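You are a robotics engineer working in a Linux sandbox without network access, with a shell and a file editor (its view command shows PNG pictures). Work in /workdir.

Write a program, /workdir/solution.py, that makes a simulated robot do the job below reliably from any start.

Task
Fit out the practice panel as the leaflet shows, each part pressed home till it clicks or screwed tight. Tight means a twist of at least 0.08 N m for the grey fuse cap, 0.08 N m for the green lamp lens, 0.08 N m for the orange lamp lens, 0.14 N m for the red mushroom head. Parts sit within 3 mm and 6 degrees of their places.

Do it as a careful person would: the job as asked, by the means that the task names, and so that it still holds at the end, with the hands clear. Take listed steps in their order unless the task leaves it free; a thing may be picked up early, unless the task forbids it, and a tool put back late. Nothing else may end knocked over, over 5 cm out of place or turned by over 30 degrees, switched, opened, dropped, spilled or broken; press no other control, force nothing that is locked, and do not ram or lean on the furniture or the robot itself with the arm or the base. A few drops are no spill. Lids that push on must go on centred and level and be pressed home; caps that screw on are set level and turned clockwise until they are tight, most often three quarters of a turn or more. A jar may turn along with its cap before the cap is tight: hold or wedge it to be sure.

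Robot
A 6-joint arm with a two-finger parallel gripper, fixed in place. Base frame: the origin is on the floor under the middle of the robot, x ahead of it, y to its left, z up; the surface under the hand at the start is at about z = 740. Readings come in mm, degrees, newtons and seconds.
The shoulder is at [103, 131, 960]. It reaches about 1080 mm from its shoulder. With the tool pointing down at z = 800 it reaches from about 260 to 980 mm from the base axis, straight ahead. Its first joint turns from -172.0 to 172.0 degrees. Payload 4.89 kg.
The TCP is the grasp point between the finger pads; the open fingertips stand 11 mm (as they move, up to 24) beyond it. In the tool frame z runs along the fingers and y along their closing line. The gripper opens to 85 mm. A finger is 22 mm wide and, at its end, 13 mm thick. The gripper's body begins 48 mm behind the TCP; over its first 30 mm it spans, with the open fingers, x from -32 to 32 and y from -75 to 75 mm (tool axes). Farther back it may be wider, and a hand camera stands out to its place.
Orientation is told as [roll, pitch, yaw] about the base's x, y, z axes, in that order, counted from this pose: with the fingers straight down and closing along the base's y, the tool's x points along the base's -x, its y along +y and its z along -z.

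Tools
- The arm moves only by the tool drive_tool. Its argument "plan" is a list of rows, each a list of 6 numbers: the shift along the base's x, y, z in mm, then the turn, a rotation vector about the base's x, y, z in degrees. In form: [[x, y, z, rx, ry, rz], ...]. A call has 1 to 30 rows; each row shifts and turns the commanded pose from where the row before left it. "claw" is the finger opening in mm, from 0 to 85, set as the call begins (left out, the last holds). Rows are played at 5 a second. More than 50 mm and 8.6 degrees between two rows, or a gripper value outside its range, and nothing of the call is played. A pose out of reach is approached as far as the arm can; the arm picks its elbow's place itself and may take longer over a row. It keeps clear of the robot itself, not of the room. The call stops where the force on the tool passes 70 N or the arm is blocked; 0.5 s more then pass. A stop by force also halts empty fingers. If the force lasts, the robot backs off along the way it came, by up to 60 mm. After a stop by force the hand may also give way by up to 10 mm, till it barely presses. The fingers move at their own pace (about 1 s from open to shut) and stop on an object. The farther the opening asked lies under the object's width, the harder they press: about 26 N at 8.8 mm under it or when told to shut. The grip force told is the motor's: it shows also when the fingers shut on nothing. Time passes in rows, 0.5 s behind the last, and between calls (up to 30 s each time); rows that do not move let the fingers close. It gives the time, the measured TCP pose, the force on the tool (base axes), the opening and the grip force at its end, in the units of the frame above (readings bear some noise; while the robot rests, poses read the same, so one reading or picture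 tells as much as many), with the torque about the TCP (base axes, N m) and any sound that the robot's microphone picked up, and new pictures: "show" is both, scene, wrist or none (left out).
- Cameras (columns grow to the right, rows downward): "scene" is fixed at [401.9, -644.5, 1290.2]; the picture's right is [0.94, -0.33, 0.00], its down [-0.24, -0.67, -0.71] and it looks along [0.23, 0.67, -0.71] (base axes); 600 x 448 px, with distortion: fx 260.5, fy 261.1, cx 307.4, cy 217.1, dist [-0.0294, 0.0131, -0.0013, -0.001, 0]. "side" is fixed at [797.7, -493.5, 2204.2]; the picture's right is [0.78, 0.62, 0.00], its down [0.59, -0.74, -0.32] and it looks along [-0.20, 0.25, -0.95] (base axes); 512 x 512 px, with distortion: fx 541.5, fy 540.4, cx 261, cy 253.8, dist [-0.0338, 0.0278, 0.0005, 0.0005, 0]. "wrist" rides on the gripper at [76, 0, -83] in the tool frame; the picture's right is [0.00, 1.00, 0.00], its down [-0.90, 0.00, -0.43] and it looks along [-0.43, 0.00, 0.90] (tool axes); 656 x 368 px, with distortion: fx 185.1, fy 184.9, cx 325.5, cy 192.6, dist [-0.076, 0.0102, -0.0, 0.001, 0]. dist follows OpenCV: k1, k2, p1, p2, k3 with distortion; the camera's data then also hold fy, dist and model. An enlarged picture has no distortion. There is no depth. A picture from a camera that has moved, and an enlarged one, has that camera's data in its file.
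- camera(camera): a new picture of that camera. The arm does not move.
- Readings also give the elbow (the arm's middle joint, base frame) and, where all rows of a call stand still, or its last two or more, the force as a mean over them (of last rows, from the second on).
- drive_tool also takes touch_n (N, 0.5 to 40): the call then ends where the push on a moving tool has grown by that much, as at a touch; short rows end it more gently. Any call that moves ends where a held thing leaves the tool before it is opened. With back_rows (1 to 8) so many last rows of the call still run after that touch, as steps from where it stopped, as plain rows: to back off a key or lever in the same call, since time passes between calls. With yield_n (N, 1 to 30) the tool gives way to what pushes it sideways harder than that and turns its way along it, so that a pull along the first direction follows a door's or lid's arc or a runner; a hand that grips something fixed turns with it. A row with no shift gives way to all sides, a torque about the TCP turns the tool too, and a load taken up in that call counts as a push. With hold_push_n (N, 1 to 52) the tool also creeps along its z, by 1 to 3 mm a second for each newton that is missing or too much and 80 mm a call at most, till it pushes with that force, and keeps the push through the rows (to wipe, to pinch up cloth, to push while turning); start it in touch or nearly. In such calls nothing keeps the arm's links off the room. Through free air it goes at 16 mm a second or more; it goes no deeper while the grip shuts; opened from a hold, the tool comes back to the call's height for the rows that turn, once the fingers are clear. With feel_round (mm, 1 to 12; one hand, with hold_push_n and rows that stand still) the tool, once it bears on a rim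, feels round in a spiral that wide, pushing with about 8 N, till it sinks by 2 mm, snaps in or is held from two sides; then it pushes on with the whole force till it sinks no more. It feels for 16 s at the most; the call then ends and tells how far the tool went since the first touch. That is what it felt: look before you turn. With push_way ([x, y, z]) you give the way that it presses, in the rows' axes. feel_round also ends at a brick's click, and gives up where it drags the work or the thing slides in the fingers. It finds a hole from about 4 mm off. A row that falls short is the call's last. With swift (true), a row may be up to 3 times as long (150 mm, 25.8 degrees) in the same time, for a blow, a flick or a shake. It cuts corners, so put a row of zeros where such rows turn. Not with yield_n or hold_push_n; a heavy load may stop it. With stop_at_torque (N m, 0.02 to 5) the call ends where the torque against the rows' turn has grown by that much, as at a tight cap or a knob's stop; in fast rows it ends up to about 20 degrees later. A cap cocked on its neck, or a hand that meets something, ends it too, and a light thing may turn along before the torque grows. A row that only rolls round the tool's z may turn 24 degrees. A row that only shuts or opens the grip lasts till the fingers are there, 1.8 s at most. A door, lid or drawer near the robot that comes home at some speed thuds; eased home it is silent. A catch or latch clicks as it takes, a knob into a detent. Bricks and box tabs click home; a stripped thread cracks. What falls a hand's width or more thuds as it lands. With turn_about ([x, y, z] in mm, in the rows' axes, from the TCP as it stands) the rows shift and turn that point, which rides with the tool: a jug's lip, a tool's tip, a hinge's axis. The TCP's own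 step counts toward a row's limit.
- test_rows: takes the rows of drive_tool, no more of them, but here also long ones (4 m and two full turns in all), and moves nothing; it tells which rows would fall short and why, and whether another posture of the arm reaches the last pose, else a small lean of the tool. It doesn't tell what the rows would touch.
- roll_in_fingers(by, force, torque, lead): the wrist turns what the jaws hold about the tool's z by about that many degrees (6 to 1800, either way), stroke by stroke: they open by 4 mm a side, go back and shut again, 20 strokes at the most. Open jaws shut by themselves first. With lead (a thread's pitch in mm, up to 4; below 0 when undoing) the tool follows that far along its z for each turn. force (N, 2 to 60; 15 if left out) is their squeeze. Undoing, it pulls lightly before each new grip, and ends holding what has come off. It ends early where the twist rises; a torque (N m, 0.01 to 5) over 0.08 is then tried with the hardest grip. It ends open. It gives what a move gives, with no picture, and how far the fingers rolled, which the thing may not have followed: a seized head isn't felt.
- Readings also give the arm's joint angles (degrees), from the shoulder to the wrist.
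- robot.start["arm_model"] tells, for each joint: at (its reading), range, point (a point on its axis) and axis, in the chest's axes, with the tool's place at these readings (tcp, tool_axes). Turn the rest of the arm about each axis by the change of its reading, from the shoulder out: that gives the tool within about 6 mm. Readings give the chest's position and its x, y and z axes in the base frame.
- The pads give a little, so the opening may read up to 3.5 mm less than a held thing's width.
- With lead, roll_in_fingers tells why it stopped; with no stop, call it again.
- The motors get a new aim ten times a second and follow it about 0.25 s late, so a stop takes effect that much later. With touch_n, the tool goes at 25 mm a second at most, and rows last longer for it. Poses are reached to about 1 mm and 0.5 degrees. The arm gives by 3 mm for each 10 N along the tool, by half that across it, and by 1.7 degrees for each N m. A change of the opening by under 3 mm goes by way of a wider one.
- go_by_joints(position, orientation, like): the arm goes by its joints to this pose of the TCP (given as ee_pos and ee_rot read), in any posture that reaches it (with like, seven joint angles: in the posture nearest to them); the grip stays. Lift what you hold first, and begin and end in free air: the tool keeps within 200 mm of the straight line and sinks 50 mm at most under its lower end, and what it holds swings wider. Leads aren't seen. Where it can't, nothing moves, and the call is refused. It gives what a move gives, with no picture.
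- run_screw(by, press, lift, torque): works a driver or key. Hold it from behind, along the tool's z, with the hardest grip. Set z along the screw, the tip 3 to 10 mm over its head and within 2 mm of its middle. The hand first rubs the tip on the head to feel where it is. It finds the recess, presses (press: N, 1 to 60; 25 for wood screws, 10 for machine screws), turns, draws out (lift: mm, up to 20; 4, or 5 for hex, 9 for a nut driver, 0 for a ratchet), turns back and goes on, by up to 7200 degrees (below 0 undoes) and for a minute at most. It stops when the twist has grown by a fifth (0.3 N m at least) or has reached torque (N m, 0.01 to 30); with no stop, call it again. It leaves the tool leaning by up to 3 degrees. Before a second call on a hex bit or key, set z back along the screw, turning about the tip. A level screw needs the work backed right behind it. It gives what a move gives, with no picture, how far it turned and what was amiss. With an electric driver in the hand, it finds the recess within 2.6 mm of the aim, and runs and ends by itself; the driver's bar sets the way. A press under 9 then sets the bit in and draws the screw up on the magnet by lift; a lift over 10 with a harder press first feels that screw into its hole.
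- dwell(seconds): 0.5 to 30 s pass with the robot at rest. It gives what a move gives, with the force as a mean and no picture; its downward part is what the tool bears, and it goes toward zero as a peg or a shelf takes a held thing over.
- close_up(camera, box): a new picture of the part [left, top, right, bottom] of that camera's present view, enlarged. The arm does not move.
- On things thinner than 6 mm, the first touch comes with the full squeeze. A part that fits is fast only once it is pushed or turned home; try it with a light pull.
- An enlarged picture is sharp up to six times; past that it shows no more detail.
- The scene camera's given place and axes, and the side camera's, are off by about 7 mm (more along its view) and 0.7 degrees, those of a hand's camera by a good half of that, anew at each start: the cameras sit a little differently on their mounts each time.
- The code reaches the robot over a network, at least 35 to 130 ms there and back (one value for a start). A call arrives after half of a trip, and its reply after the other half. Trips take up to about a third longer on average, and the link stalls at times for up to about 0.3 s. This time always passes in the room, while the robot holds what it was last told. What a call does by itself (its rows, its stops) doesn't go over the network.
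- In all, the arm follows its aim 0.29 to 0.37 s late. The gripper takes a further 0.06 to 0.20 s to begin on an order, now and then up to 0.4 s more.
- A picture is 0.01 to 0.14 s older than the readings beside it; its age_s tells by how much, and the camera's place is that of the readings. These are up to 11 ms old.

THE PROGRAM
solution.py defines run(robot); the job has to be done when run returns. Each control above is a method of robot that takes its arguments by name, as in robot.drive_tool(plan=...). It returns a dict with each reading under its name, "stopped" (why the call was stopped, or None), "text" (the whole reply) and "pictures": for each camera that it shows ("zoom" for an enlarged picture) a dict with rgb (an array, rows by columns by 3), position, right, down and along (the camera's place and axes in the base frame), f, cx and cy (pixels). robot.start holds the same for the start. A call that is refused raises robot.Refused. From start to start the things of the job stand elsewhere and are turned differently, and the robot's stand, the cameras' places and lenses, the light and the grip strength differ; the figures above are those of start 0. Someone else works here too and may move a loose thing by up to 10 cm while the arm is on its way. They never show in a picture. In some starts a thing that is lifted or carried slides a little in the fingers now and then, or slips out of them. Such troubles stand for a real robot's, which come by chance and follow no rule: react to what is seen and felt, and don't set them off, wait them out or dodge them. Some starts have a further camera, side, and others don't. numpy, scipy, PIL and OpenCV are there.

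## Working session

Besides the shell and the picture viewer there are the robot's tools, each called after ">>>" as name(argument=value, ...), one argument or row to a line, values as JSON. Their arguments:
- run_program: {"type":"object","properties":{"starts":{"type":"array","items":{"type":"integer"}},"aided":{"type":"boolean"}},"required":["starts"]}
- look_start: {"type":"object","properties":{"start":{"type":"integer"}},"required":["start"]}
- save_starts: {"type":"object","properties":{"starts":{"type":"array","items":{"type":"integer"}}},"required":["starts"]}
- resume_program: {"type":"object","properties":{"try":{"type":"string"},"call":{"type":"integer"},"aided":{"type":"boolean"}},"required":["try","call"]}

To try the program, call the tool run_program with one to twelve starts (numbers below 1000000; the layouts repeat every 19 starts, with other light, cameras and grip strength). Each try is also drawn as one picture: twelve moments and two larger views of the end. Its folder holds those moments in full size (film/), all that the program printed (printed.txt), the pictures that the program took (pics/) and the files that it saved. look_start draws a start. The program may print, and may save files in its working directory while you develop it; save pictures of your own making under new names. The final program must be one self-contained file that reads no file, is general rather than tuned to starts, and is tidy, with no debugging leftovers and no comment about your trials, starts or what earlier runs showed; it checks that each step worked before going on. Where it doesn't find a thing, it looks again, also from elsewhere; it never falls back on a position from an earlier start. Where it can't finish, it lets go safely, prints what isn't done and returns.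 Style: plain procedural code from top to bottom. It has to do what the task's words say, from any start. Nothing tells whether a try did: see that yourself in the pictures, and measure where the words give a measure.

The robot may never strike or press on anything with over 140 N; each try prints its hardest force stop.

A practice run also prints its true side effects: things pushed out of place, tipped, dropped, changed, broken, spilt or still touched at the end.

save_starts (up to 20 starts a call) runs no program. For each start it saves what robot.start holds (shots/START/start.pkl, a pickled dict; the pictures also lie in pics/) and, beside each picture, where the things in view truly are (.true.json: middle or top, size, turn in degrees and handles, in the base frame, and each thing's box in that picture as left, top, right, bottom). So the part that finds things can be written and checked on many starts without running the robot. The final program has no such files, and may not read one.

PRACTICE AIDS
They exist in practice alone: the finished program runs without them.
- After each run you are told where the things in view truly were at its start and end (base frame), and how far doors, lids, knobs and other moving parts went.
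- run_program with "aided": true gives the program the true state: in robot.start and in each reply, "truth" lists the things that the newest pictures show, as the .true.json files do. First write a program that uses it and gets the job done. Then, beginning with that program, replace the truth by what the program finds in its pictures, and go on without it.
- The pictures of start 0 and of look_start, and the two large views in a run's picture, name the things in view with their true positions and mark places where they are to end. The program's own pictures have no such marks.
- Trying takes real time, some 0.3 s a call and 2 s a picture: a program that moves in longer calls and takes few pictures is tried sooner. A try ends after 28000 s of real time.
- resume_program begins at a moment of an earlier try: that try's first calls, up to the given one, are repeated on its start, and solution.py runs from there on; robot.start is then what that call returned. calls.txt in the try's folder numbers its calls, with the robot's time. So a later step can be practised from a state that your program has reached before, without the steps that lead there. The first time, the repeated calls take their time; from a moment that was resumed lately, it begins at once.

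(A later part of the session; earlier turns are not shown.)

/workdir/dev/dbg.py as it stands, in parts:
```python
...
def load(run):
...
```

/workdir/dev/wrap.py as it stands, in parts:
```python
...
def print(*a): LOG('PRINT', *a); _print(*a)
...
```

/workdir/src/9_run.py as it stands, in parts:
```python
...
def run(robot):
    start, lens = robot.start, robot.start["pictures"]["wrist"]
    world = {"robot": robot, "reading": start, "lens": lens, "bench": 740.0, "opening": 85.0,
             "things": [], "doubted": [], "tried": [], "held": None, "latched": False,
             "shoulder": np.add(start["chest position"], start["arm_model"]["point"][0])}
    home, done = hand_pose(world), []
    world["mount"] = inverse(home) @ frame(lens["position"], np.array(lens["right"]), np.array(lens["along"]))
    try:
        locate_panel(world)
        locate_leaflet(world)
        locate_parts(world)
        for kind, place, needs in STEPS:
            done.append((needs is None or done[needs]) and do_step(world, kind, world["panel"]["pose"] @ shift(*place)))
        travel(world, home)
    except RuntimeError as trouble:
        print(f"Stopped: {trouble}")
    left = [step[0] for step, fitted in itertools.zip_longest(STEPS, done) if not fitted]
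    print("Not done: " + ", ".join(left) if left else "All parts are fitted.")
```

View /tmp/b.png

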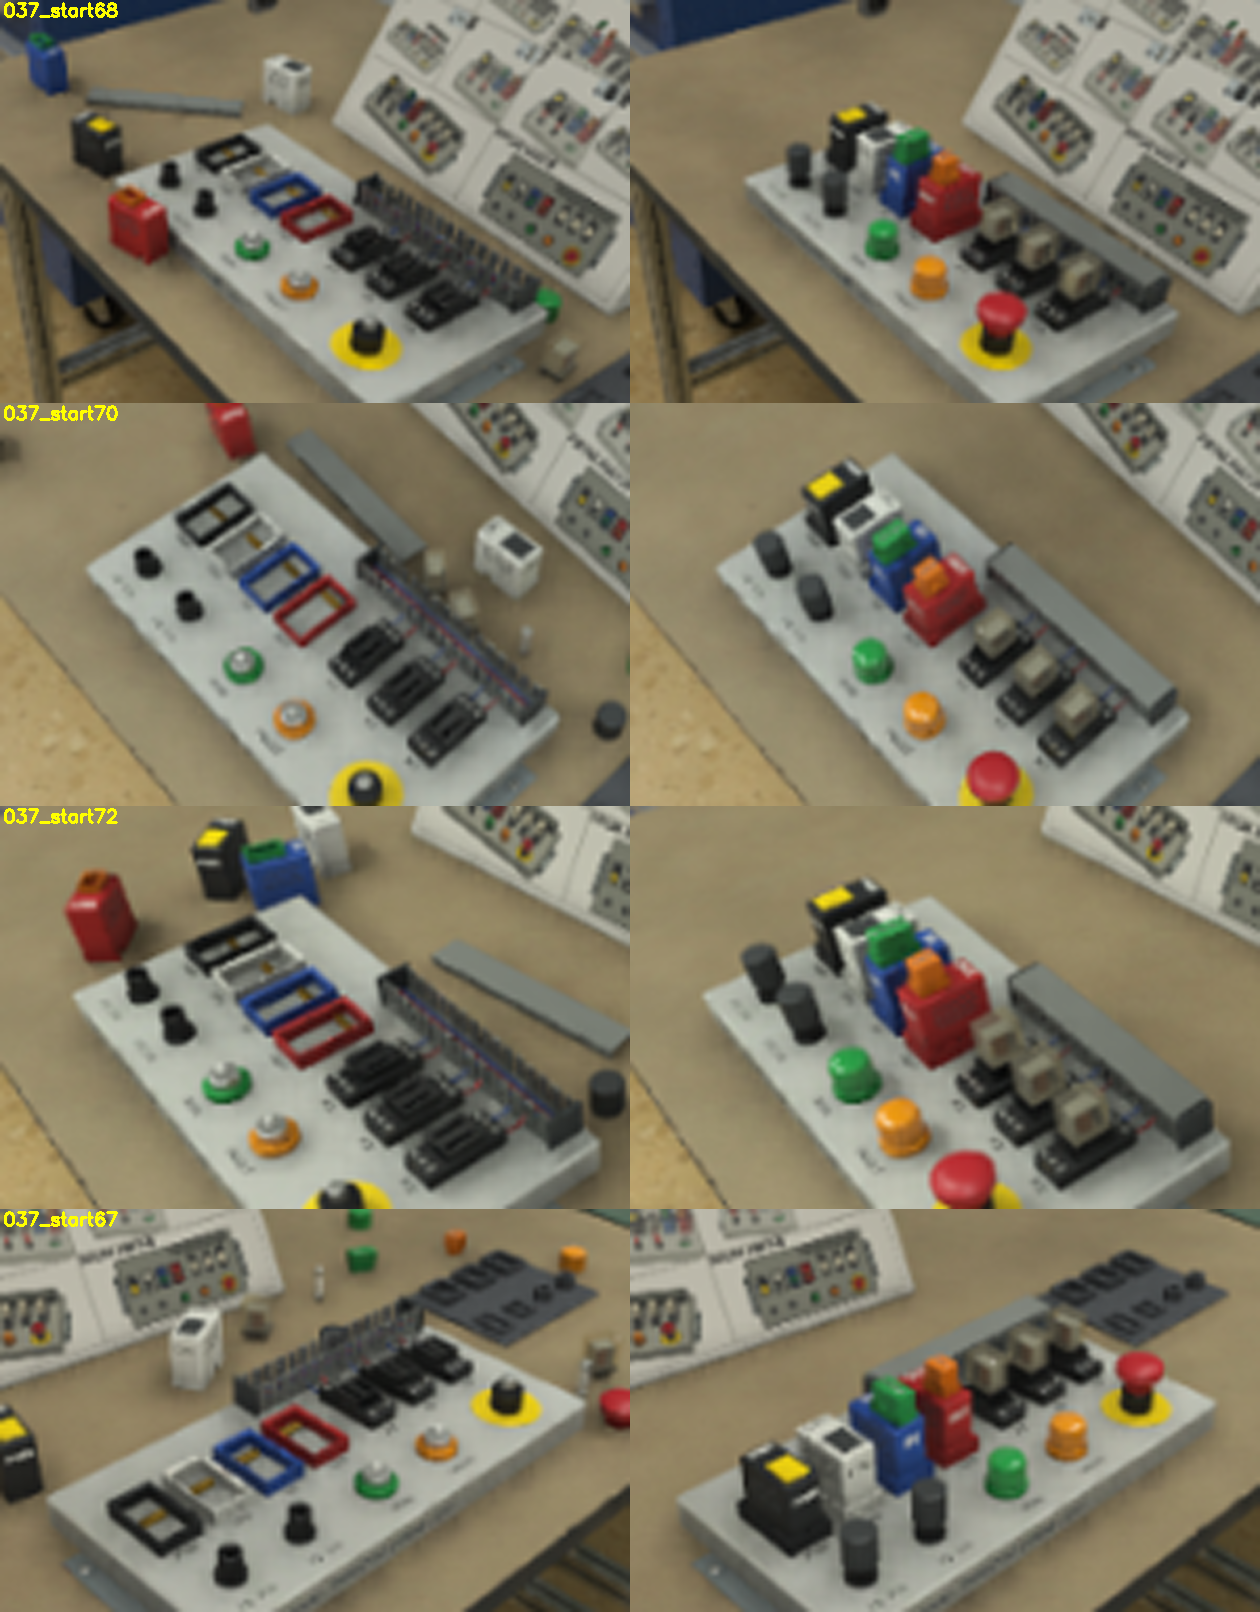

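```bash
cd /workdir; sed -n 166,275p src/7_gripping.py; sed -n 100,250p src/4_arm.py
```

```text
def lose_track(world, thing, quality, why):
    """Forgets where a part was seen, doubting it the more the worse it was seen, and gives up the present try."""
    world["doubted"].append(dict(thing, doubt=1 - quality))
    thing.update(last_seen=middle_of(thing), pose=None)
    raise RuntimeError(why)


def pick_up(world, thing, grasp):
    """Comes over the part, measures it once more, grips it and lifts it."""
    kind, before = thing["kind"], thing["pose"]
    tool = before @ grasp["tool"]
    world["tried"].append(tool)
    hover = stand_off(world, tool, -tool[:3, 2], hand_boxes(grasp["opening"]), obstacles(world))
    travel(world, hover, claw=grasp["opening"])
    freedom = LEVEL if PARTS[kind]["turns"] or abs(before[2, 2]) < 0.99 else LEVEL[:2]
    quality, pose = measure(world, thing, [close_look(world, kind, before)], freedom)
    if quality < 0.49:
        lose_track(world, thing, quality, "it isn't where it was seen")
    thing["pose"], tool = pose, pose @ grasp["tool"]
    if length(difference(before, pose)) > 8:
        raise RuntimeError("it lies otherwise than it seemed to")
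    glide(world, tool @ shift(z=-length((hover - tool)[:3, 3])))
    if glide(world, tool, touch_n=6) and length((hand_pose(world) - tool)[:3, 3]) > 2.5:
        lose_track(world, thing, quality, "the fingers met something on their way down")
    settle(world, tool)
    reading = drive(world, [STILL] * 2, claw=0)
    if not grasp["width"] - 4 < reading["gripper_width"] < grasp["span"] + 2.5:
        drive(world, [STILL] * 2, claw=grasp["opening"])
        lose_track(world, thing, quality, "the fingers didn't close on it as they should")
    grip = centred(kind, inverse(hand_pose(world)) @ pose, grasp["grip"])
    world["held"] = {"thing": thing, "grip": grip, "width": grasp["width"], "planned": grasp["grip"]}
    world["tried"], thing["pose"] = [], None
    lifted = stand_off(world, hand_pose(world), unit(UP - tool[:3, 2]), moving_boxes(world), obstacles(world))
    glide(world, lifted, step=25)


def centred(kind, grip, planned):
    """Where a part sits in the hand once the closing fingers have squared and centred it."""
    result = moved(planned, np.array([0, 0, 0, 0, difference(planned, grip)[4], 0]))
    middle = MODELS[kind]["middle"]
    return shift(*(apply(grip, middle) - apply(result, middle)) * (1, 0, 1)) @ result


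def best_fit(kind, guesses, view, freedom, screens):
    """The best (quality, pose) that the likeliest of the guesses can be refined to."""
    rough, fine = [coarse(view, 0.6)], [coarse(view, 0.3)]
    guesses = sorted(guesses, key=lambda guess: -fit_quality(kind, guess, rough, screens)[0])
    poses = [refine(kind, guess, rough, freedom, (3,), screens) for guess in guesses[:3]]
    poses = [refine(kind, pose, fine, freedom, (3, 2), screens) for pose in poses]
    return max(((fit_quality(kind, pose, fine, screens)[0], pose) for pose in poses), key=lambda entry: entry[0])


def check_grip(world):
    """Measures how far the held part has slid up or down in the fingers; tells whether it still sits square in them."""
    held, hand, screens = world["held"], hand_pose(world), [world["panel"]]
    kind, pose = held["thing"]["kind"], hand @ held["grip"]
    view = close_look(world, kind, pose)
    slides = [shift(z=z) @ pose for z in (0, *np.arange(-15, 15.1, 1.5))]
    quality, slid = best_fit(kind, slides, view, ANY_WAY[[2]], screens)
    as_gripped = fit_quality(kind, pose, [coarse(view, 0.3)], screens)[0]
    if quality > max(as_gripped + 0.04, 0.5):
        held["grip"] = inverse(hand) @ slid
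    turns = [hand @ shift(x) @ turn("y", tilt) @ inverse(hand) @ slide
             for slide in slides[1::2] for x in (-4, 0, 4) for tilt in range(-24, 25, 8)]
    freedom = np.array([np.r_[hand[:3, 0], 0, 0, 0], np.r_[hand[:3, 2], 0, 0, 0], np.r_[0, 0, 0, hand[:3, 1]]])
    free_quality, turned = best_fit(kind, turns, view, freedom, screens)
    corners = MODELS[kind]["corners"]
    apart = np.linalg.norm(pixel(view, apply(turned, corners)) - pixel(view, apply(slid, corners)), axis=1)
    if free_quality < max(quality, as_gripped, 0.4) + 0.16 or apart.mean() * view["grain"] < 1.3:
        return True
    held["grip"] = inverse(hand) @ turned
    return False


def withdraw(world):
    hand = hand_pose(world)
    glide(world, stand_off(world, hand, -hand[:3, 2], hand_boxes(world["opening"]), obstacles(world)))


def release(world, pose, opening):
    """Lets the held part go where it is, at this pose, and draws the hand back."""
    held = world["held"]
    world["held"], held["thing"]["pose"] = None, pose
    drive(world, [STILL] * 2, claw=opening)
    withdraw(world)


def set_down(world, rest):
    """Puts the held part down on a free spot, on this rest."""
    held = world["held"]
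    pose = plan_set_down(world, held["thing"], rest, held["grip"], held["width"])
    if pose is None:
        raise RuntimeError("there is no room to put it down")
    travel(world, stand_off(world, pose @ inverse(held["grip"]), UP, moving_boxes(world), obstacles(world)))
    check_grip(world)
    tool = pose @ inverse(held["grip"])
    glide(world, shift(z=16) @ tool)
    glide(world, shift(z=-10) @ tool, step=1.5, touch_n=2)
    release(world, shift(*(hand_pose(world) - tool)[:2, 3]) @ pose, world["reading"]["gripper_width"] + 12)




def call(world, control, **arguments):
    """Calls one of the robot's controls, and notes whether the last sound was a catch taking or letting go."""
    try:
        reply = getattr(world["robot"], control)(**arguments)
    except world["robot"].Refused as refusal:
        raise RuntimeError(f"{control} was refused: {refusal}") from refusal
    for sound in re.findall("snap|click|pop", str(reply.get("heard"))):
        world["latched"] = sound != "pop"
    return reply


def hand_pose(world):
    reading = world["reading"]
    pose = shift(*reading["ee_pos"])
    pose[:3, :3] = Rotation.from_euler("xyz", reading["ee_rot"], degrees=True).as_matrix()
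    return pose @ turn("y", 180)


def drive(world, rows, **options):
    """Plays the rows and keeps the reading; notices if the held part is gone."""
    before, held = hand_pose(world)[:3, 3], world["held"]
    world["opening"] = options.get("claw", world["opening"])
    world["reading"] = call(world, "drive_tool", plan=np.asarray(rows, float).tolist(), **options)
    if held and world["reading"]["gripper_width"] < held["width"] - 6:
        held["thing"].update(pose=None, last_seen=(before + hand_pose(world)[:3, 3]) / 2)
        world["held"] = None
        raise RuntimeError("it slipped out of the fingers")
    return world["reading"]


def follow(world, poses, **options):
    """Drives through the poses and comes to rest; tells why it stopped short, if it did."""
    rows = [difference(a, b) for a, b in zip([hand_pose(world)] + poses, poses)] + [STILL] * 2
    for part in np.array_split(np.array(rows), math.ceil(len(rows) / 30)):
        if drive(world, part, **options)["stopped"]:
            break
    return world["reading"]["stopped"]


def glide(world, goal, step=40.0, **options):
    """Moves straight to a pose nearby."""
    start = hand_pose(world)
    change = difference(start, goal)
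    count = max(1, math.ceil(length(change[:3]) / step), math.ceil(length(change[3:]) / 8))
    return follow(world, [moved(start, change * (i + 1) / count) for i in range(count)], **options)


def settle(world, goal):
    """Works off what the arm's friction has left of the way to the pose."""
    for _ in range(3):
        change = difference(hand_pose(world), goal)
        if length(change[:3]) > 0.3 or length(change[3:]) > 0.3:
            glide(world, goal)


def stretch(world, start, end):
    """Poses a row apart on the straight way between two, turning so that the last joint stays in its range."""
    rolls = roll_of(world, start), roll_of(world, end)
    change = difference(start, end)
    count = max(1, math.ceil(length(change[:3]) / 45), math.ceil(length(change[3:]) / 8))
    while True:
        poses = []
        for share in (np.arange(count) + 1) / count:
            mixed = start + share * (end - start)
            poses.append(rolled_pose(world, mixed[:3, 3], unit(mixed[:3, 2]), np.interp(share, (0, 1), rolls)))
        worst = max(length(difference(a, b)[3:]) for a, b in zip([start] + poses, poses))
        if worst < 8.3 or count > 150:
            return poses
        count = math.ceil(count * worst / 8)


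def raised(world, pose, z, inward):
    """The pose at another height, drawn toward the robot by so much, and further if its reach needs that."""
    toward = unit((world["shoulder"] - pose[:3, 3]) * (1, 1, 0))
    for amount in range(inward, inward + 300, 20):
        result = rolled_pose(world, np.r_[pose[:2, 3], z] + amount * toward, pose[:3, 2], roll_of(world, pose))
        if links(world, result)[0]:
            return result
    return shift(z=z - pose[2, 3]) @ pose


def laden_boxes(kind, grip, width):
    """The hand's boxes with one more round the part that it holds."""
    corners = apply(grip, MODELS[kind]["corners"])
    corners[:, 1] = abs(corners[:, 1])
    return np.vstack([hand_boxes(width), np.r_[corners.min(0) * (1, 0, 1), corners.max(0)]])


def moving_boxes(world):
    held = world["held"]
    return laden_boxes(held["thing"]["kind"], held["grip"], held["width"]) if held else hand_boxes(world["opening"])


def stand_off(world, pose, way, boxes, points):
    """The pose drawn back this way till the hand is in free air, as far as the arm and the room allow."""
    result = shift(*way * STEP_BACK) @ pose
    room = clearance(world, result, boxes, points) - 1
    for distance in range(STEP_BACK, 160, 15):
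        drawn = shift(*way * distance) @ pose
        if not reachable(world, drawn) or clearance(world, drawn, boxes, points) < min(room, 8):
            break
        result = drawn
        if free_air(world, drawn, boxes, points).min() >= 22:
            break
    return result


def plan_route(world, goal):
    """Poses that lead to the goal clear of everything, going no higher than is needed; None if there are none."""
    start, boxes, points = hand_pose(world), moving_boxes(world), obstacles(world)
    ends = start, goal
    rooms = np.array([free_air(world, end, boxes, points) for end in ends])
    leeway = np.array([0 if links(world, end)[0] else 100 for end in ends])

    def passable(pose, wanted):
        gaps = np.array([length((pose - end)[:3, 3]) for end in ends])
        needed = np.minimum((rooms - 1 + gaps[:, None] / 8).min(0), wanted)
        in_reach = links(world, pose)[0] or (gaps < leeway).any()
        return in_reach and (free_air(world, pose, boxes, points) >= needed).all()

    level = max(start[2, 3], goal[2, 3])
    detours = [[]] + [[raised(world, end, level + lift, inward) for end in ends]
                      for inward in (0, 80, -80, 200) for lift in (0, 30, 60, 100, 160, 240)]
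    for wanted, detour in itertools.product((22.0, 10.0, 3.0), detours):
        legs = [(a, b) for a, b in zip([start] + detour, detour + [goal]) if length(difference(a, b)) > 0.01]
        poses = [pose for a, b in legs for pose in stretch(world, a, b)]
        if all(passable(moved(a, difference(a, b) * share), wanted)
               for a, b in zip([start] + poses, poses) for share in (0.5, 1)):
            return poses
    return None


def travel(world, goal, **options):
    """Goes to the pose through free air."""
    world["opening"] = max(world["opening"], options.get("claw", 0))
    route = plan_route(world, goal)
    if route is None:
        raise RuntimeError("no clear way for the hand")
    stopped = follow(world, route, **options)
    if not stopped and 8 < length(difference(hand_pose(world), goal)) < 30:
        stopped = glide(world, goal)
    if stopped:
        raise RuntimeError(f"the hand was stopped on its way: {stopped}")
    if length(difference(hand_pose(world), goal)) > 8:
        raise RuntimeError("the hand fell short of its goal")
```

```bash
cd /workdir; cat src/9_run.py; cat src/8_fitting.py; python3 - <<'E'
import cv2, numpy as np, json
ims=[]
for n in ['069','072','082','085','087','090']:
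    im=cv2.imread(f'runs/037_start69/pics/{n}_zoom.png'); j=json.load(open(f'runs/037_start69/pics/{n}_zoom.json'))
    print(n, {k:(np.round(v,2).tolist() if isinstance(v,list) else v) for k,v in j.items() if k in('position','along','f','t')})
    im=cv2.resize(im,(600,int(600*im.shape[0]/im.shape[1])))
    c=np.zeros((450,600,3),np.uint8); c[:min(450,im.shape[0])]=im[:450]
    cv2.putText(c,n,(5,20),0,0.7,(0,255,255),2); ims.append(c)
cv2.imwrite('/tmp/c.png',np.vstack([np.hstack(ims[i:i+2]) for i in (0,2,4)]))
E
```

```text
# ---------------------------------------------------------------- the job

def locate_panel(world):
    """Finds the panel and calibrates the camera on it, starting afresh if the pictures don't agree."""
    mount = world["mount"]
    for height in (480, 420, 520):
        world["things"], world["mount"], world["bench tint"] = [], mount, USUAL_BENCH_TINT
        pose = find_panel(world, height)
        if pose is not None:
            world["panel"] = add_thing(world, "panel", pose)
            world["leaflet"] = add_thing(world, "leaflet", pose @ shift(200))
            if sum(quality > 0.5 for quality in calibrate(world, calibration_views(world))) >= 4:
                return
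    raise RuntimeError("the panel is nowhere to be seen")


def locate_leaflet(world):
    """Finds the leaflet's stand; till then the hand keeps out of the room right behind the panel."""
    panel = world["panel"]["pose"]
    for aside in (180, 140, 220):
        side = side_of(heading_of(panel[:3, 0]) + aside, 25)
        views = look(world, apply(panel, (270, 0, 80)), side, 430, 900, -panel[:3, 0])
        pose = find_leaflet(world, views) if views else None
        if pose is not None:
            world["leaflet"]["pose"] = pose
            return


def locate_parts(world):
    """Finds the tray and the parts, and takes the stretch that they lie on as the area to put things down in."""
    wanted = [add_thing(world, kind, None) for kind in ["tray"] + [step[0] for step in STEPS]]
    find_parts(world, survey_views(world, 28), wanted)
    world["area"] = ConvexHull(obstacles(world)[1:, :2]).equations


def bring_to_hand(world, thing):
    """Moves a part that can't be fitted from where it lies to a free spot, or else a neighbour that is in the way."""
    gaps = [(length(middle_of(other) - middle_of(thing)), other)
            for other in loose_parts(world) if other["pose"] is not None]
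    for bites, (gap, other) in itertools.product((FIRM_BITES, SHALLOW_BITES), sorted(gaps, key=lambda entry: entry[0])):
        other["pose"] = squared(other)
        grasp = plan_shift(world, other, bites) if gap < 110 else None
        if grasp:
            pick_up(world, other, grasp)
            set_down(world, grasp["rest"])
            return
    lose_track(world, thing, 0.4, "the hand can't get hold of it")


def nearest_part(world, kind, seat):
    """The loose part of this kind nearest to the seat, standing ones first, after a search for lost ones; or None."""
    loose = [thing for thing in loose_parts(world) if thing["kind"] == kind]
    for thing in loose:
        search_for(world, thing)
    found = [thing for thing in loose if thing["pose"] is not None]
    return min(found, key=lambda part: (not upright(part["pose"]), length((part["pose"] - seat)[:3, 3])), default=None)


def try_to_fit(world, thing, seat):
    """Fits the part, or gets it nearer to that; tells whether it is fitted."""
    thing["pose"] = squared(thing)
    grasp = plan_direct(world, thing, seat)
    if grasp is None:
        bring_to_hand(world, thing)
        return False
    pick_up(world, thing, grasp)
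    fit_held_part(world, seat)
    return True


def get_clear(world):
    """After trouble: puts down what the hand holds, on a free spot or else right below, and draws the hand back."""
    held = world["held"]
    if held:
        kind, pose = held["thing"]["kind"], hand_pose(world) @ held["grip"]
        try:
            glide(world, shift(z=STEP_BACK) @ hand_pose(world))
            set_down(world, resting(kind, min(PARTS[kind]["rests"], key=lambda side: pose[2, :3] @ side)))
            return
        except RuntimeError as trouble:
            print(f"{kind}: {trouble}")
    if world["held"]:
        world["held"], held["thing"]["last_seen"] = None, hand_pose(world)[:3, 3]
        glide(world, shift(z=world["bench"] - hand_pose(world)[2, 3]) @ hand_pose(world), step=4, touch_n=3)
        drive(world, [STILL] * 2, claw=held["width"] + 12)
    hand = hand_pose(world)
    if reachable(world, hand) and free_air(world, hand, moving_boxes(world), obstacles(world)).min() < 20:
        withdraw(world)


def do_step(world, kind, seat):
    """Tells whether a part of this kind could be fitted in this seat."""
    for _ in range(12):
        try:
            thing = nearest_part(world, kind, seat)
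            if thing is None:
                print(f"{kind}: it is nowhere to be seen")
                return False
            if try_to_fit(world, thing, seat):
                return True
        except RuntimeError as trouble:
            print(f"{kind}: {trouble}")
            get_clear(world)
    return False


def run(robot):
    start, lens = robot.start, robot.start["pictures"]["wrist"]
    world = {"robot": robot, "reading": start, "lens": lens, "bench": 740.0, "opening": 85.0,
             "things": [], "doubted": [], "tried": [], "held": None, "latched": False,
             "shoulder": np.add(start["chest position"], start["arm_model"]["point"][0])}
    home, done = hand_pose(world), []
    world["mount"] = inverse(home) @ frame(lens["position"], np.array(lens["right"]), np.array(lens["along"]))
    try:
        locate_panel(world)
        locate_leaflet(world)
        locate_parts(world)
        for kind, place, needs in STEPS:
            done.append((needs is None or done[needs]) and do_step(world, kind, world["panel"]["pose"] @ shift(*place)))
        travel(world, home)
    except RuntimeError as trouble:
        print(f"Stopped: {trouble}")
    left = [step[0] for step, fitted in itertools.zip_longest(STEPS, done) if not fitted]
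    print("Not done: " + ", ".join(left) if left else "All parts are fitted.")
# ---------------------------------------------------------------- fitting

def push_in(world, seat):
    """Brings the held part to its seat's mouth and pushes it in, feeling round if it catches."""
    held, world["latched"] = world["held"], False
    part = PARTS[held["thing"]["kind"]]
    for afresh, feel in ((True, {"yield_n": 2}), (False, {"feel_round": 2.5}), (True, {"feel_round": 4})):
        mouth = shift(z=part["depth"] + 2.5) @ seat @ inverse(held["grip"])
        if afresh and not glide(world, mouth, touch_n=8):
            settle(world, mouth)
        drive(world, [STILL] * (8 + part["depth"] // 2), hold_push_n=part["push"], **feel)
        if not world["latched"] and not check_grip(world):
            break
        height = (hand_pose(world) @ held["grip"] - seat)[2, 3]
        if world["latched"] or height < part.get("travel", 0) + part.get("slack", 2):
            return
    raise RuntimeError("it won't go into its seat")


def press_home(world, thing):
    """Presses on the part with the shut fingers, harder each time; tells whether it clicked or is down in its seat."""
    top = MODELS[thing["kind"]]["size"][2] + fingertip(10)
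    drive(world, [STILL] * 2, claw=0)
    heights = {}
    for force, along in itertools.product((36, 46), PARTS[thing["kind"]].get("along", (0,))):
        tool = frame(apply(thing["pose"], (0, along, top)), hand_pose(world)[:3, 0], -UP)
        glide(world, shift(z=(hand_pose(world) - tool)[2, 3]) @ tool)
        glide(world, shift(z=5) @ tool, touch_n=8)
        drive(world, [STILL] * 14, hold_push_n=force)
        heights[along] = (hand_pose(world) - tool)[2, 3]
        withdraw(world)
        if world["latched"] or heights[along] > 2.5:
            break
    return world["latched"] or all(-4 < height < 1.3 for height in heights.values())


def stroke_range(world, tool, width, points):
    """The first and last roll of the longest turn, 150 degrees at most, that the open hand can make at this pose."""
    boxes, best, first = hand_boxes(width + 9, width), (0, 0), None
    for roll in range(-150, 151, 10):
        if clearance(world, rolled_pose(world, tool[:3, 3], -UP, roll), boxes, points) < 2.5:
            first = None
        else:
            first = roll if first is None else max(first, roll - 150)
            best = max(best, (first, roll), key=lambda r: (r[1] - r[0], -abs(r[0] + r[1])))
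    return best


def screw_tight(world, seat, rolls):
    """Turns the held cap down its thread stroke by stroke; tells whether it came tight at the thread's end."""
    held = world["held"]
    part, place = PARTS[held["thing"]["kind"]], (seat @ inverse(held["planned"]))[:3, 3]
    world["held"], held["thing"]["pose"] = None, seat
    whole, turned, stops = 360 * part["travel"] / part["lead"], 0.0, 0
    if length((held["grip"] - held["planned"])[:3, 3]) > 2:
        drive(world, [STILL] * 2, claw=held["width"] + 8)
    while turned < 2 * whole and stops < 3:
        if world["opening"]:
            start = rolled_pose(world, place + UP * part["travel"] * max(0, 1 - turned / whole), -UP, rolls[0])
            follow(world, stretch(world, hand_pose(world), start))
        reply = call(world, "roll_in_fingers", by=rolls[1] - rolls[0], torque=part["torque"], lead=part["lead"])
        world.update(reading=reply, opening=reply["gripper_width"])
        turned += reply["fingers rolled"]
        if reply["stopped"]:
            stops += 1
            if "torque asked for" in reply["stopped"] and turned > 0.8 * whole:
                return True
    return False


def sits_right(world, thing, seat):
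    """Whether a picture shows the part in its seat."""
    kind, others = thing["kind"], placed_things(world, thing)
    view = close_look(world, kind, seat)
    freedom = np.vstack([ANY_WAY[2], np.r_[view["hand"][:3, 1], 0, 0, 0]])
    quality, pose = best_fit(kind, [seat], view, freedom, others)
    return quality > 0.4 and length((pose - seat)[:3, 3]) < 3


def find_at_seat(world, thing):
    """Measures from three sides a part that was let go at its seat and isn't home."""
    kind, seat, fits = thing["kind"], thing["pose"], []
    views = look_round(world, middle_of(thing), 210, 100 + length(MODELS[kind]["size"]))
    for z in range(0, PARTS[kind]["depth"] + 6, 3):
        thing["pose"] = shift(z=z) @ seat
        fits.append(measure(world, thing, views, ANY_WAY) if views else (0, seat))
    quality, thing["pose"] = max(fits, key=lambda entry: entry[0])
    if quality < 0.46:
        lose_track(world, thing, quality, "it isn't in its seat")


def fit_held_part(world, seat):
    """Carries the held part to its seat and presses or screws it home."""
    held = world["held"]
    thing, width, points = held["thing"], held["width"], obstacles(world)
    part = PARTS[thing["kind"]]
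    room, seat = best_seat(world, thing["kind"], seat, inverse(held["planned"]), width, points)
    if room < 0:
        raise RuntimeError("there is no room for the hand at its seat")
    if "lead" in part:
        rolls = stroke_range(world, seat @ inverse(held["planned"]), width, points)
        seat = frame(seat[:3, 3], (rolled_pose(world, seat[:3, 3], -UP, rolls[0]) @ held["planned"])[:3, 0], UP)
    near = shift(z=part["depth"] - 15) @ seat @ inverse(held["grip"])
    travel(world, stand_off(world, near, UP, moving_boxes(world), points))
    if not check_grip(world):
        raise RuntimeError("it has turned in the fingers")
    push_in(world, seat)
    if "lead" in part:
        home = screw_tight(world, seat, rolls)
        withdraw(world)
    else:
        release(world, seat, width + 8)
        if thing["kind"] == "fuse":
            home = sits_right(world, thing, seat)
        else:
            home = world["latched"] or press_home(world, thing)
    if not home:
        find_at_seat(world, thing)
        raise RuntimeError("it isn't home")
    thing["fitted"] = True


069 {'position': [669.1, 659.9, 1140.0], 'along': [-0.02, -0.19, -0.98], 'f': 488.5}
072 {'position': [325.0, 528.9, 935.9], 'along': [0.43, -0.06, -0.9], 'f': 1029.3}
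082 {'position': [273.5, 639.5, 1055.5], 'along': [0.72, -0.31, -0.61], 'f': 451.1}
085 {'position': [305.4, 378.3, 1059.4], 'along': [0.65, 0.39, -0.65], 'f': 449.2}
087 {'position': [555.8, 452.4, 1059.4], 'along': [-0.04, 0.28, -0.96], 'f': 450.3}
090 {'position': [382.6, -347.9, 1170.8], 'along': [0.49, 0.2, -0.85], 'f': 486.9}
```

View /tmp/c.png

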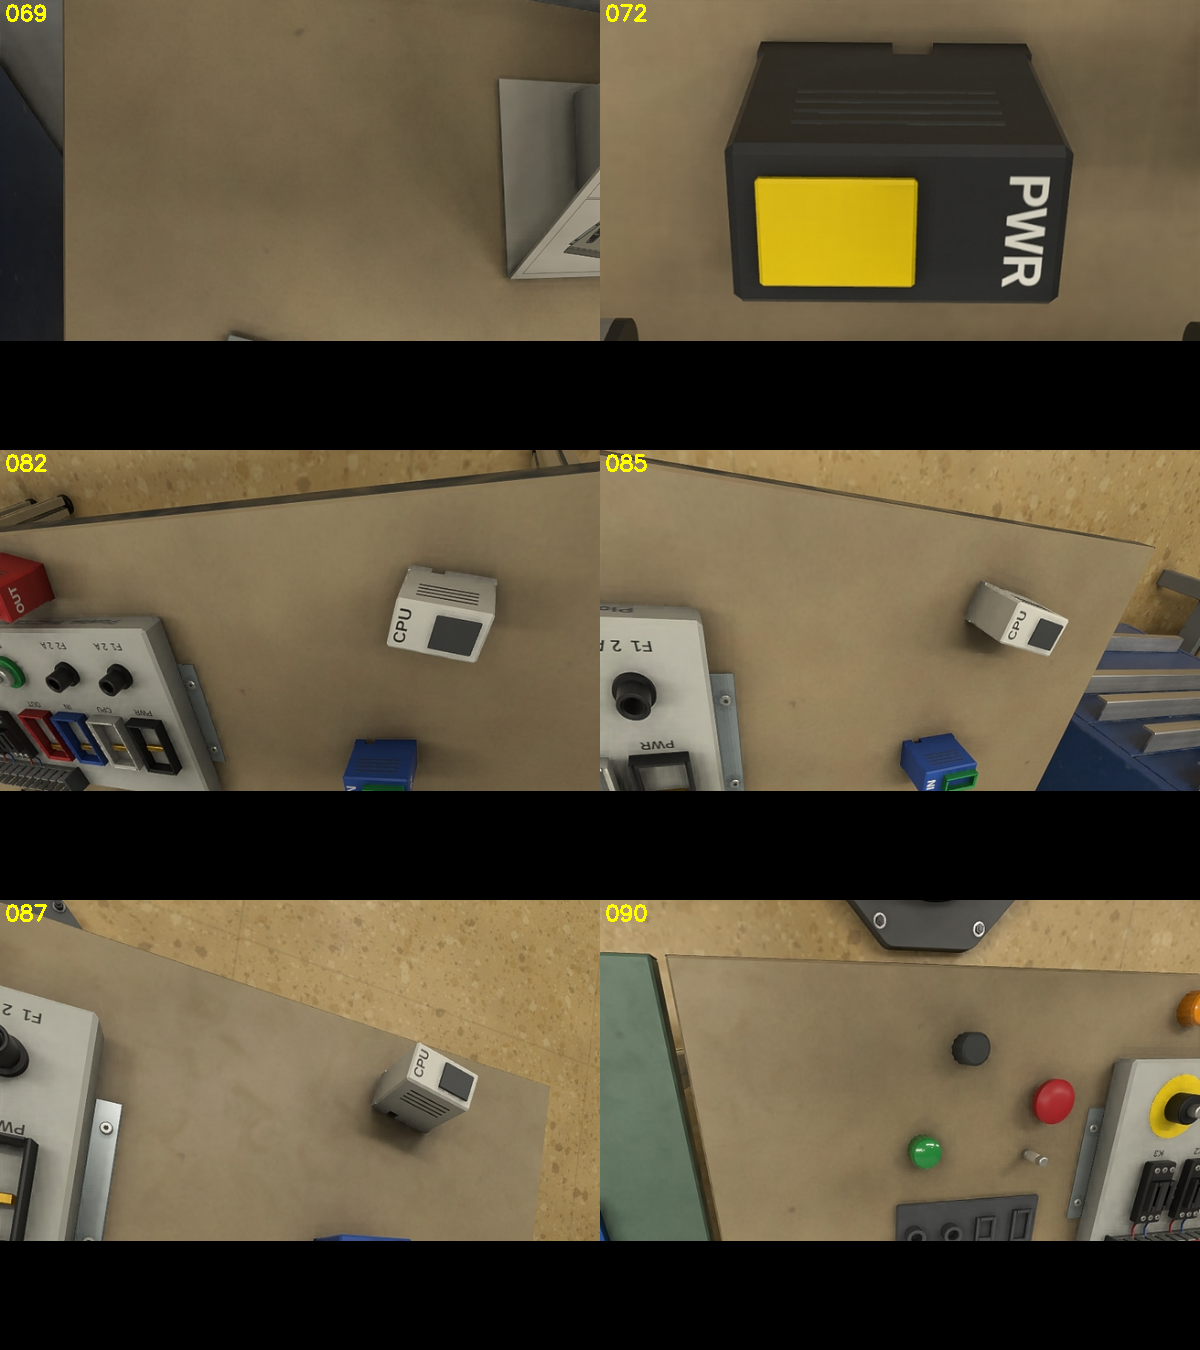

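```bash
cd /workdir; grep -n "STEPS" -A16 src/2_models.py | sed -n 1,40p; python3 - <<'E'
import cv2, numpy as np, json, glob, os
# holder places from the end lists
H={'037_start67':[(498,290),(498,225)],'037_start71':[(548,240),(548,175)]}
import re
rows=[]
def best(run,pts):
    out=[]
    for p in pts:
        c=[]
        for f in sorted(glob.glob(f'runs/{run}/pics/*_zoom.json')):
            j=json.load(open(f)); P=np.array([p[0],p[1],795.])-j['position']
            d=P@j['along']
            if d<=0 or d>260: continue
            u=j['cx']+j['f']*(P@j['right'])/d; v=j['cy']+j['f']*(P@j['down'])/d
            im=cv2.imread(f[:-4]+'png'); h,w=im.shape[:2]
            if abs(u-w/2)<w*0.15 and abs(v-h/2)<h*0.3: c.append(f[:-4]+'png')
        out.append(c)
    return out
for run,pts in H.items():
    print(run,[[os.path.basename(x)[:3] for x in c] for c in best(run,pts)])
E
```

```text
211:STEPS = [
212-    ("power module", (15, 165, 30), None),
213-    ("processor module", (15, 115, 30), None),
214-    ("input module", (15, 65, 30), None),
215-    ("output module", (15, 15, 30), None),
216-    ("green terminal block", (7, 65, 86), 2),
217-    ("orange terminal block", (7, 15, 86), 3),
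218-    ("relay", (20, -50, 45), None),
219-    ("relay", (20, -100, 45), None),
220-    ("relay", (20, -150, 45), None),
221-    ("duct cover", (83, -85, 51), None),
222-    ("fuse", (-65, 160, 30), None),
223-    ("fuse", (-65, 95, 30), None),
224-    ("fuse cap", (-65, 160, 45), 10),
225-    ("fuse cap", (-65, 95, 45), 11),
226-    ("mushroom head", (-65, -145, 50), None),
227-    ("orange lens", (-65, -55, 38.5), None),
037_start67 [['284', '290', '293', '333', '356'], ['017', '305', '312', '315', '363']]
037_start71 [['286', '293', '296', '335', '358'], ['020', '307', '314', '317', '365']]
```

View /tmp/a.png

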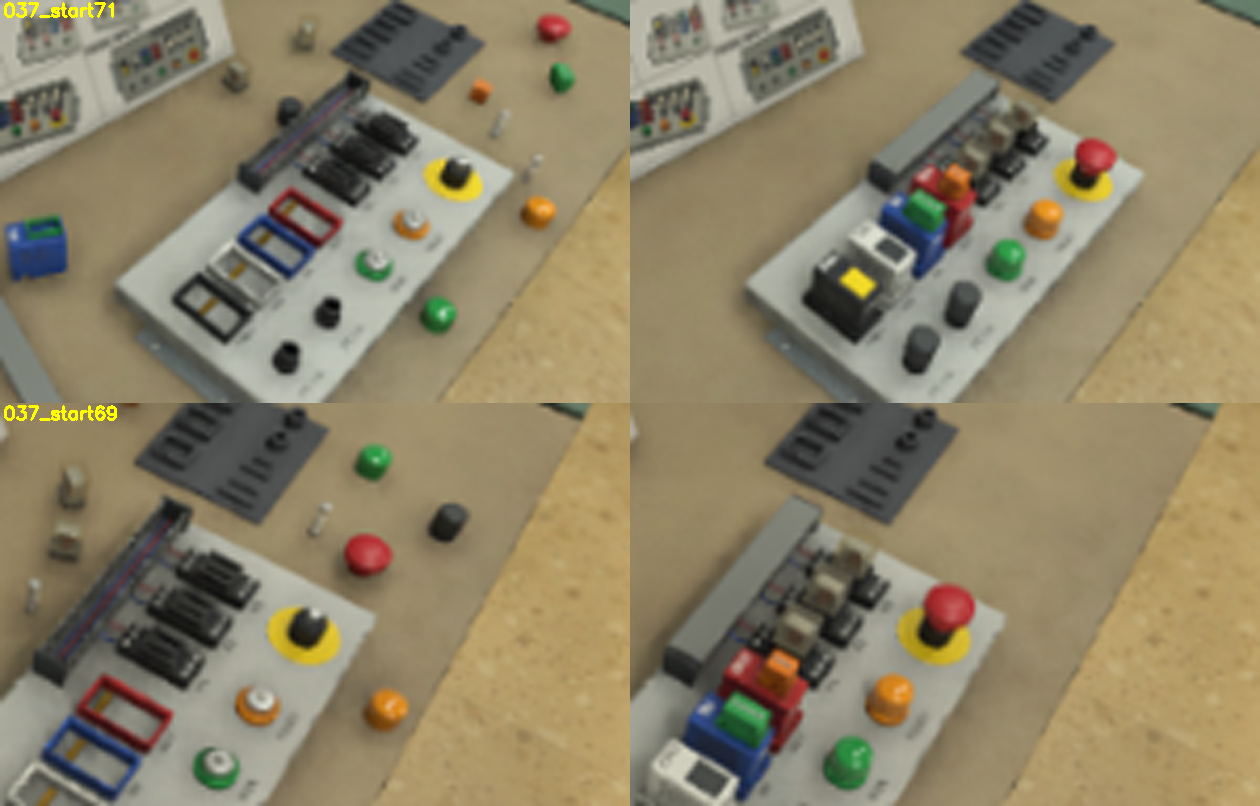

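View /workdir/runs/036_start63/film.png

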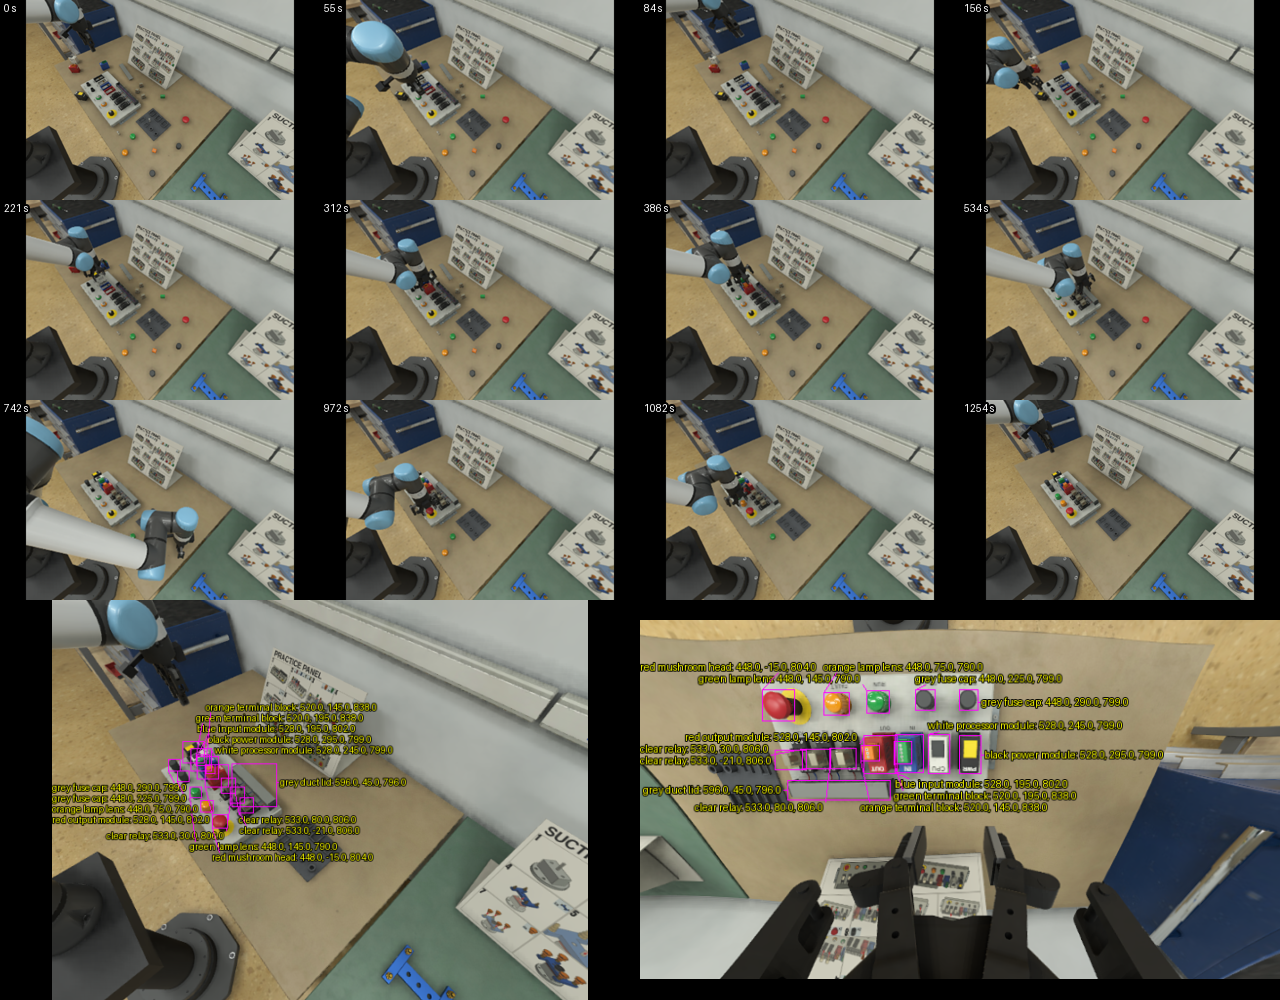

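```bash
cd /workdir; python3 - <<'E'
import cv2, numpy as np, json, glob, os
H={'036_start63':[(448,290),(448,225)],'037_start67':[(498,290),(498,225)],'037_start71':[(548,240),(548,175)]}
rows=[]
for run,pts in H.items():
    row=[]
    for p in pts:
        c=[]
        for f in sorted(glob.glob(f'runs/{run}/pics/*_zoom.json')):
            if int(os.path.basename(f)[:3])<100: continue
            j=json.load(open(f)); P=np.array([p[0],p[1],795.])-j['position']
            d=P@j['along']
            if d<=0 or d>260: continue
            u=j['cx']+j['f']*(P@j['right'])/d; v=j['cy']+j['f']*(P@j['down'])/d
            im=cv2.imread(f[:-4]+'png'); h,w=im.shape[:2]
            if abs(u-w/2)<w*0.15 and abs(v-h/2)<h*0.3: c.append(f[:-4]+'png')
        f=c[2]; im=cv2.resize(cv2.imread(f),(600,336))
        cv2.putText(im,run+' '+os.path.basename(f)[:3],(5,20),0,0.6,(0,255,255),2); row.append(im)
    rows.append(np.hstack(row))
cv2.imwrite('/tmp/c.png',np.vstack(rows))
E
cmp solution.py dev/final_c.py && cmp solution.py runs/037_start72/solution.py && echo "solution.py is the file that was run"
grep -n -i -E "truth|open\(|pickle|imwrite|debug|start [0-9]|np\.save|np\.load" solution.py; wc -l solution.py; python3 -m py_compile solution.py && echo compiles; cat runs/036_start6*/printed.txt runs/037_*/printed.txt | sort | uniq -c
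```

```text
solution.py is the file that was run
1799 solution.py
compiles
     11 All parts are fitted.
      1 Not done: power module
      1 duct cover: it isn't home
      1 power module: it is nowhere to be seen
      1 power module: it slipped out of the fingers
      1 processor module: it isn't where it was seen
      1 processor module: it slipped out of the fingers
      1 relay: it isn't where it was seen
      1 relay: it lies otherwise than it seemed to
```

View /tmp/c.png

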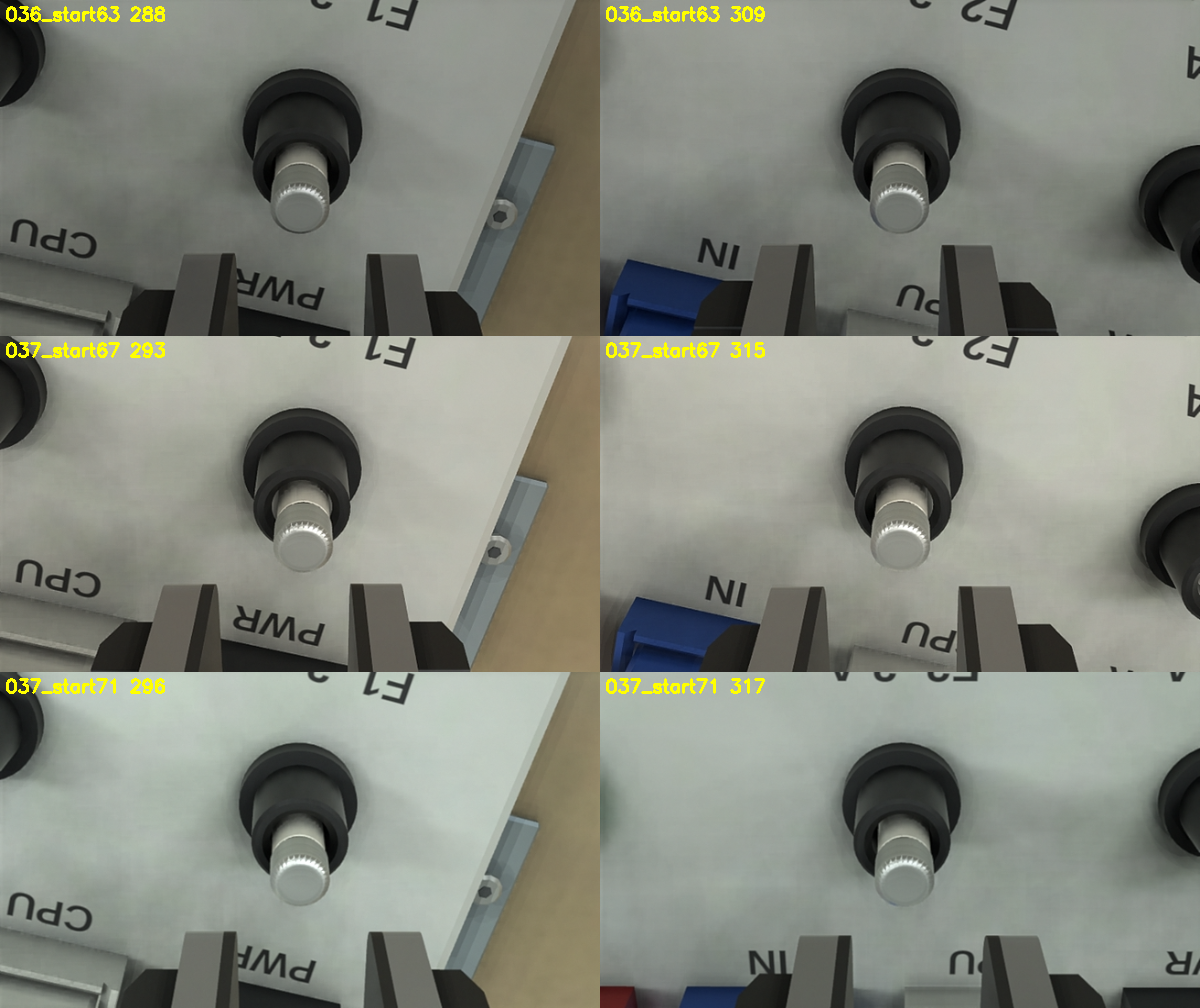

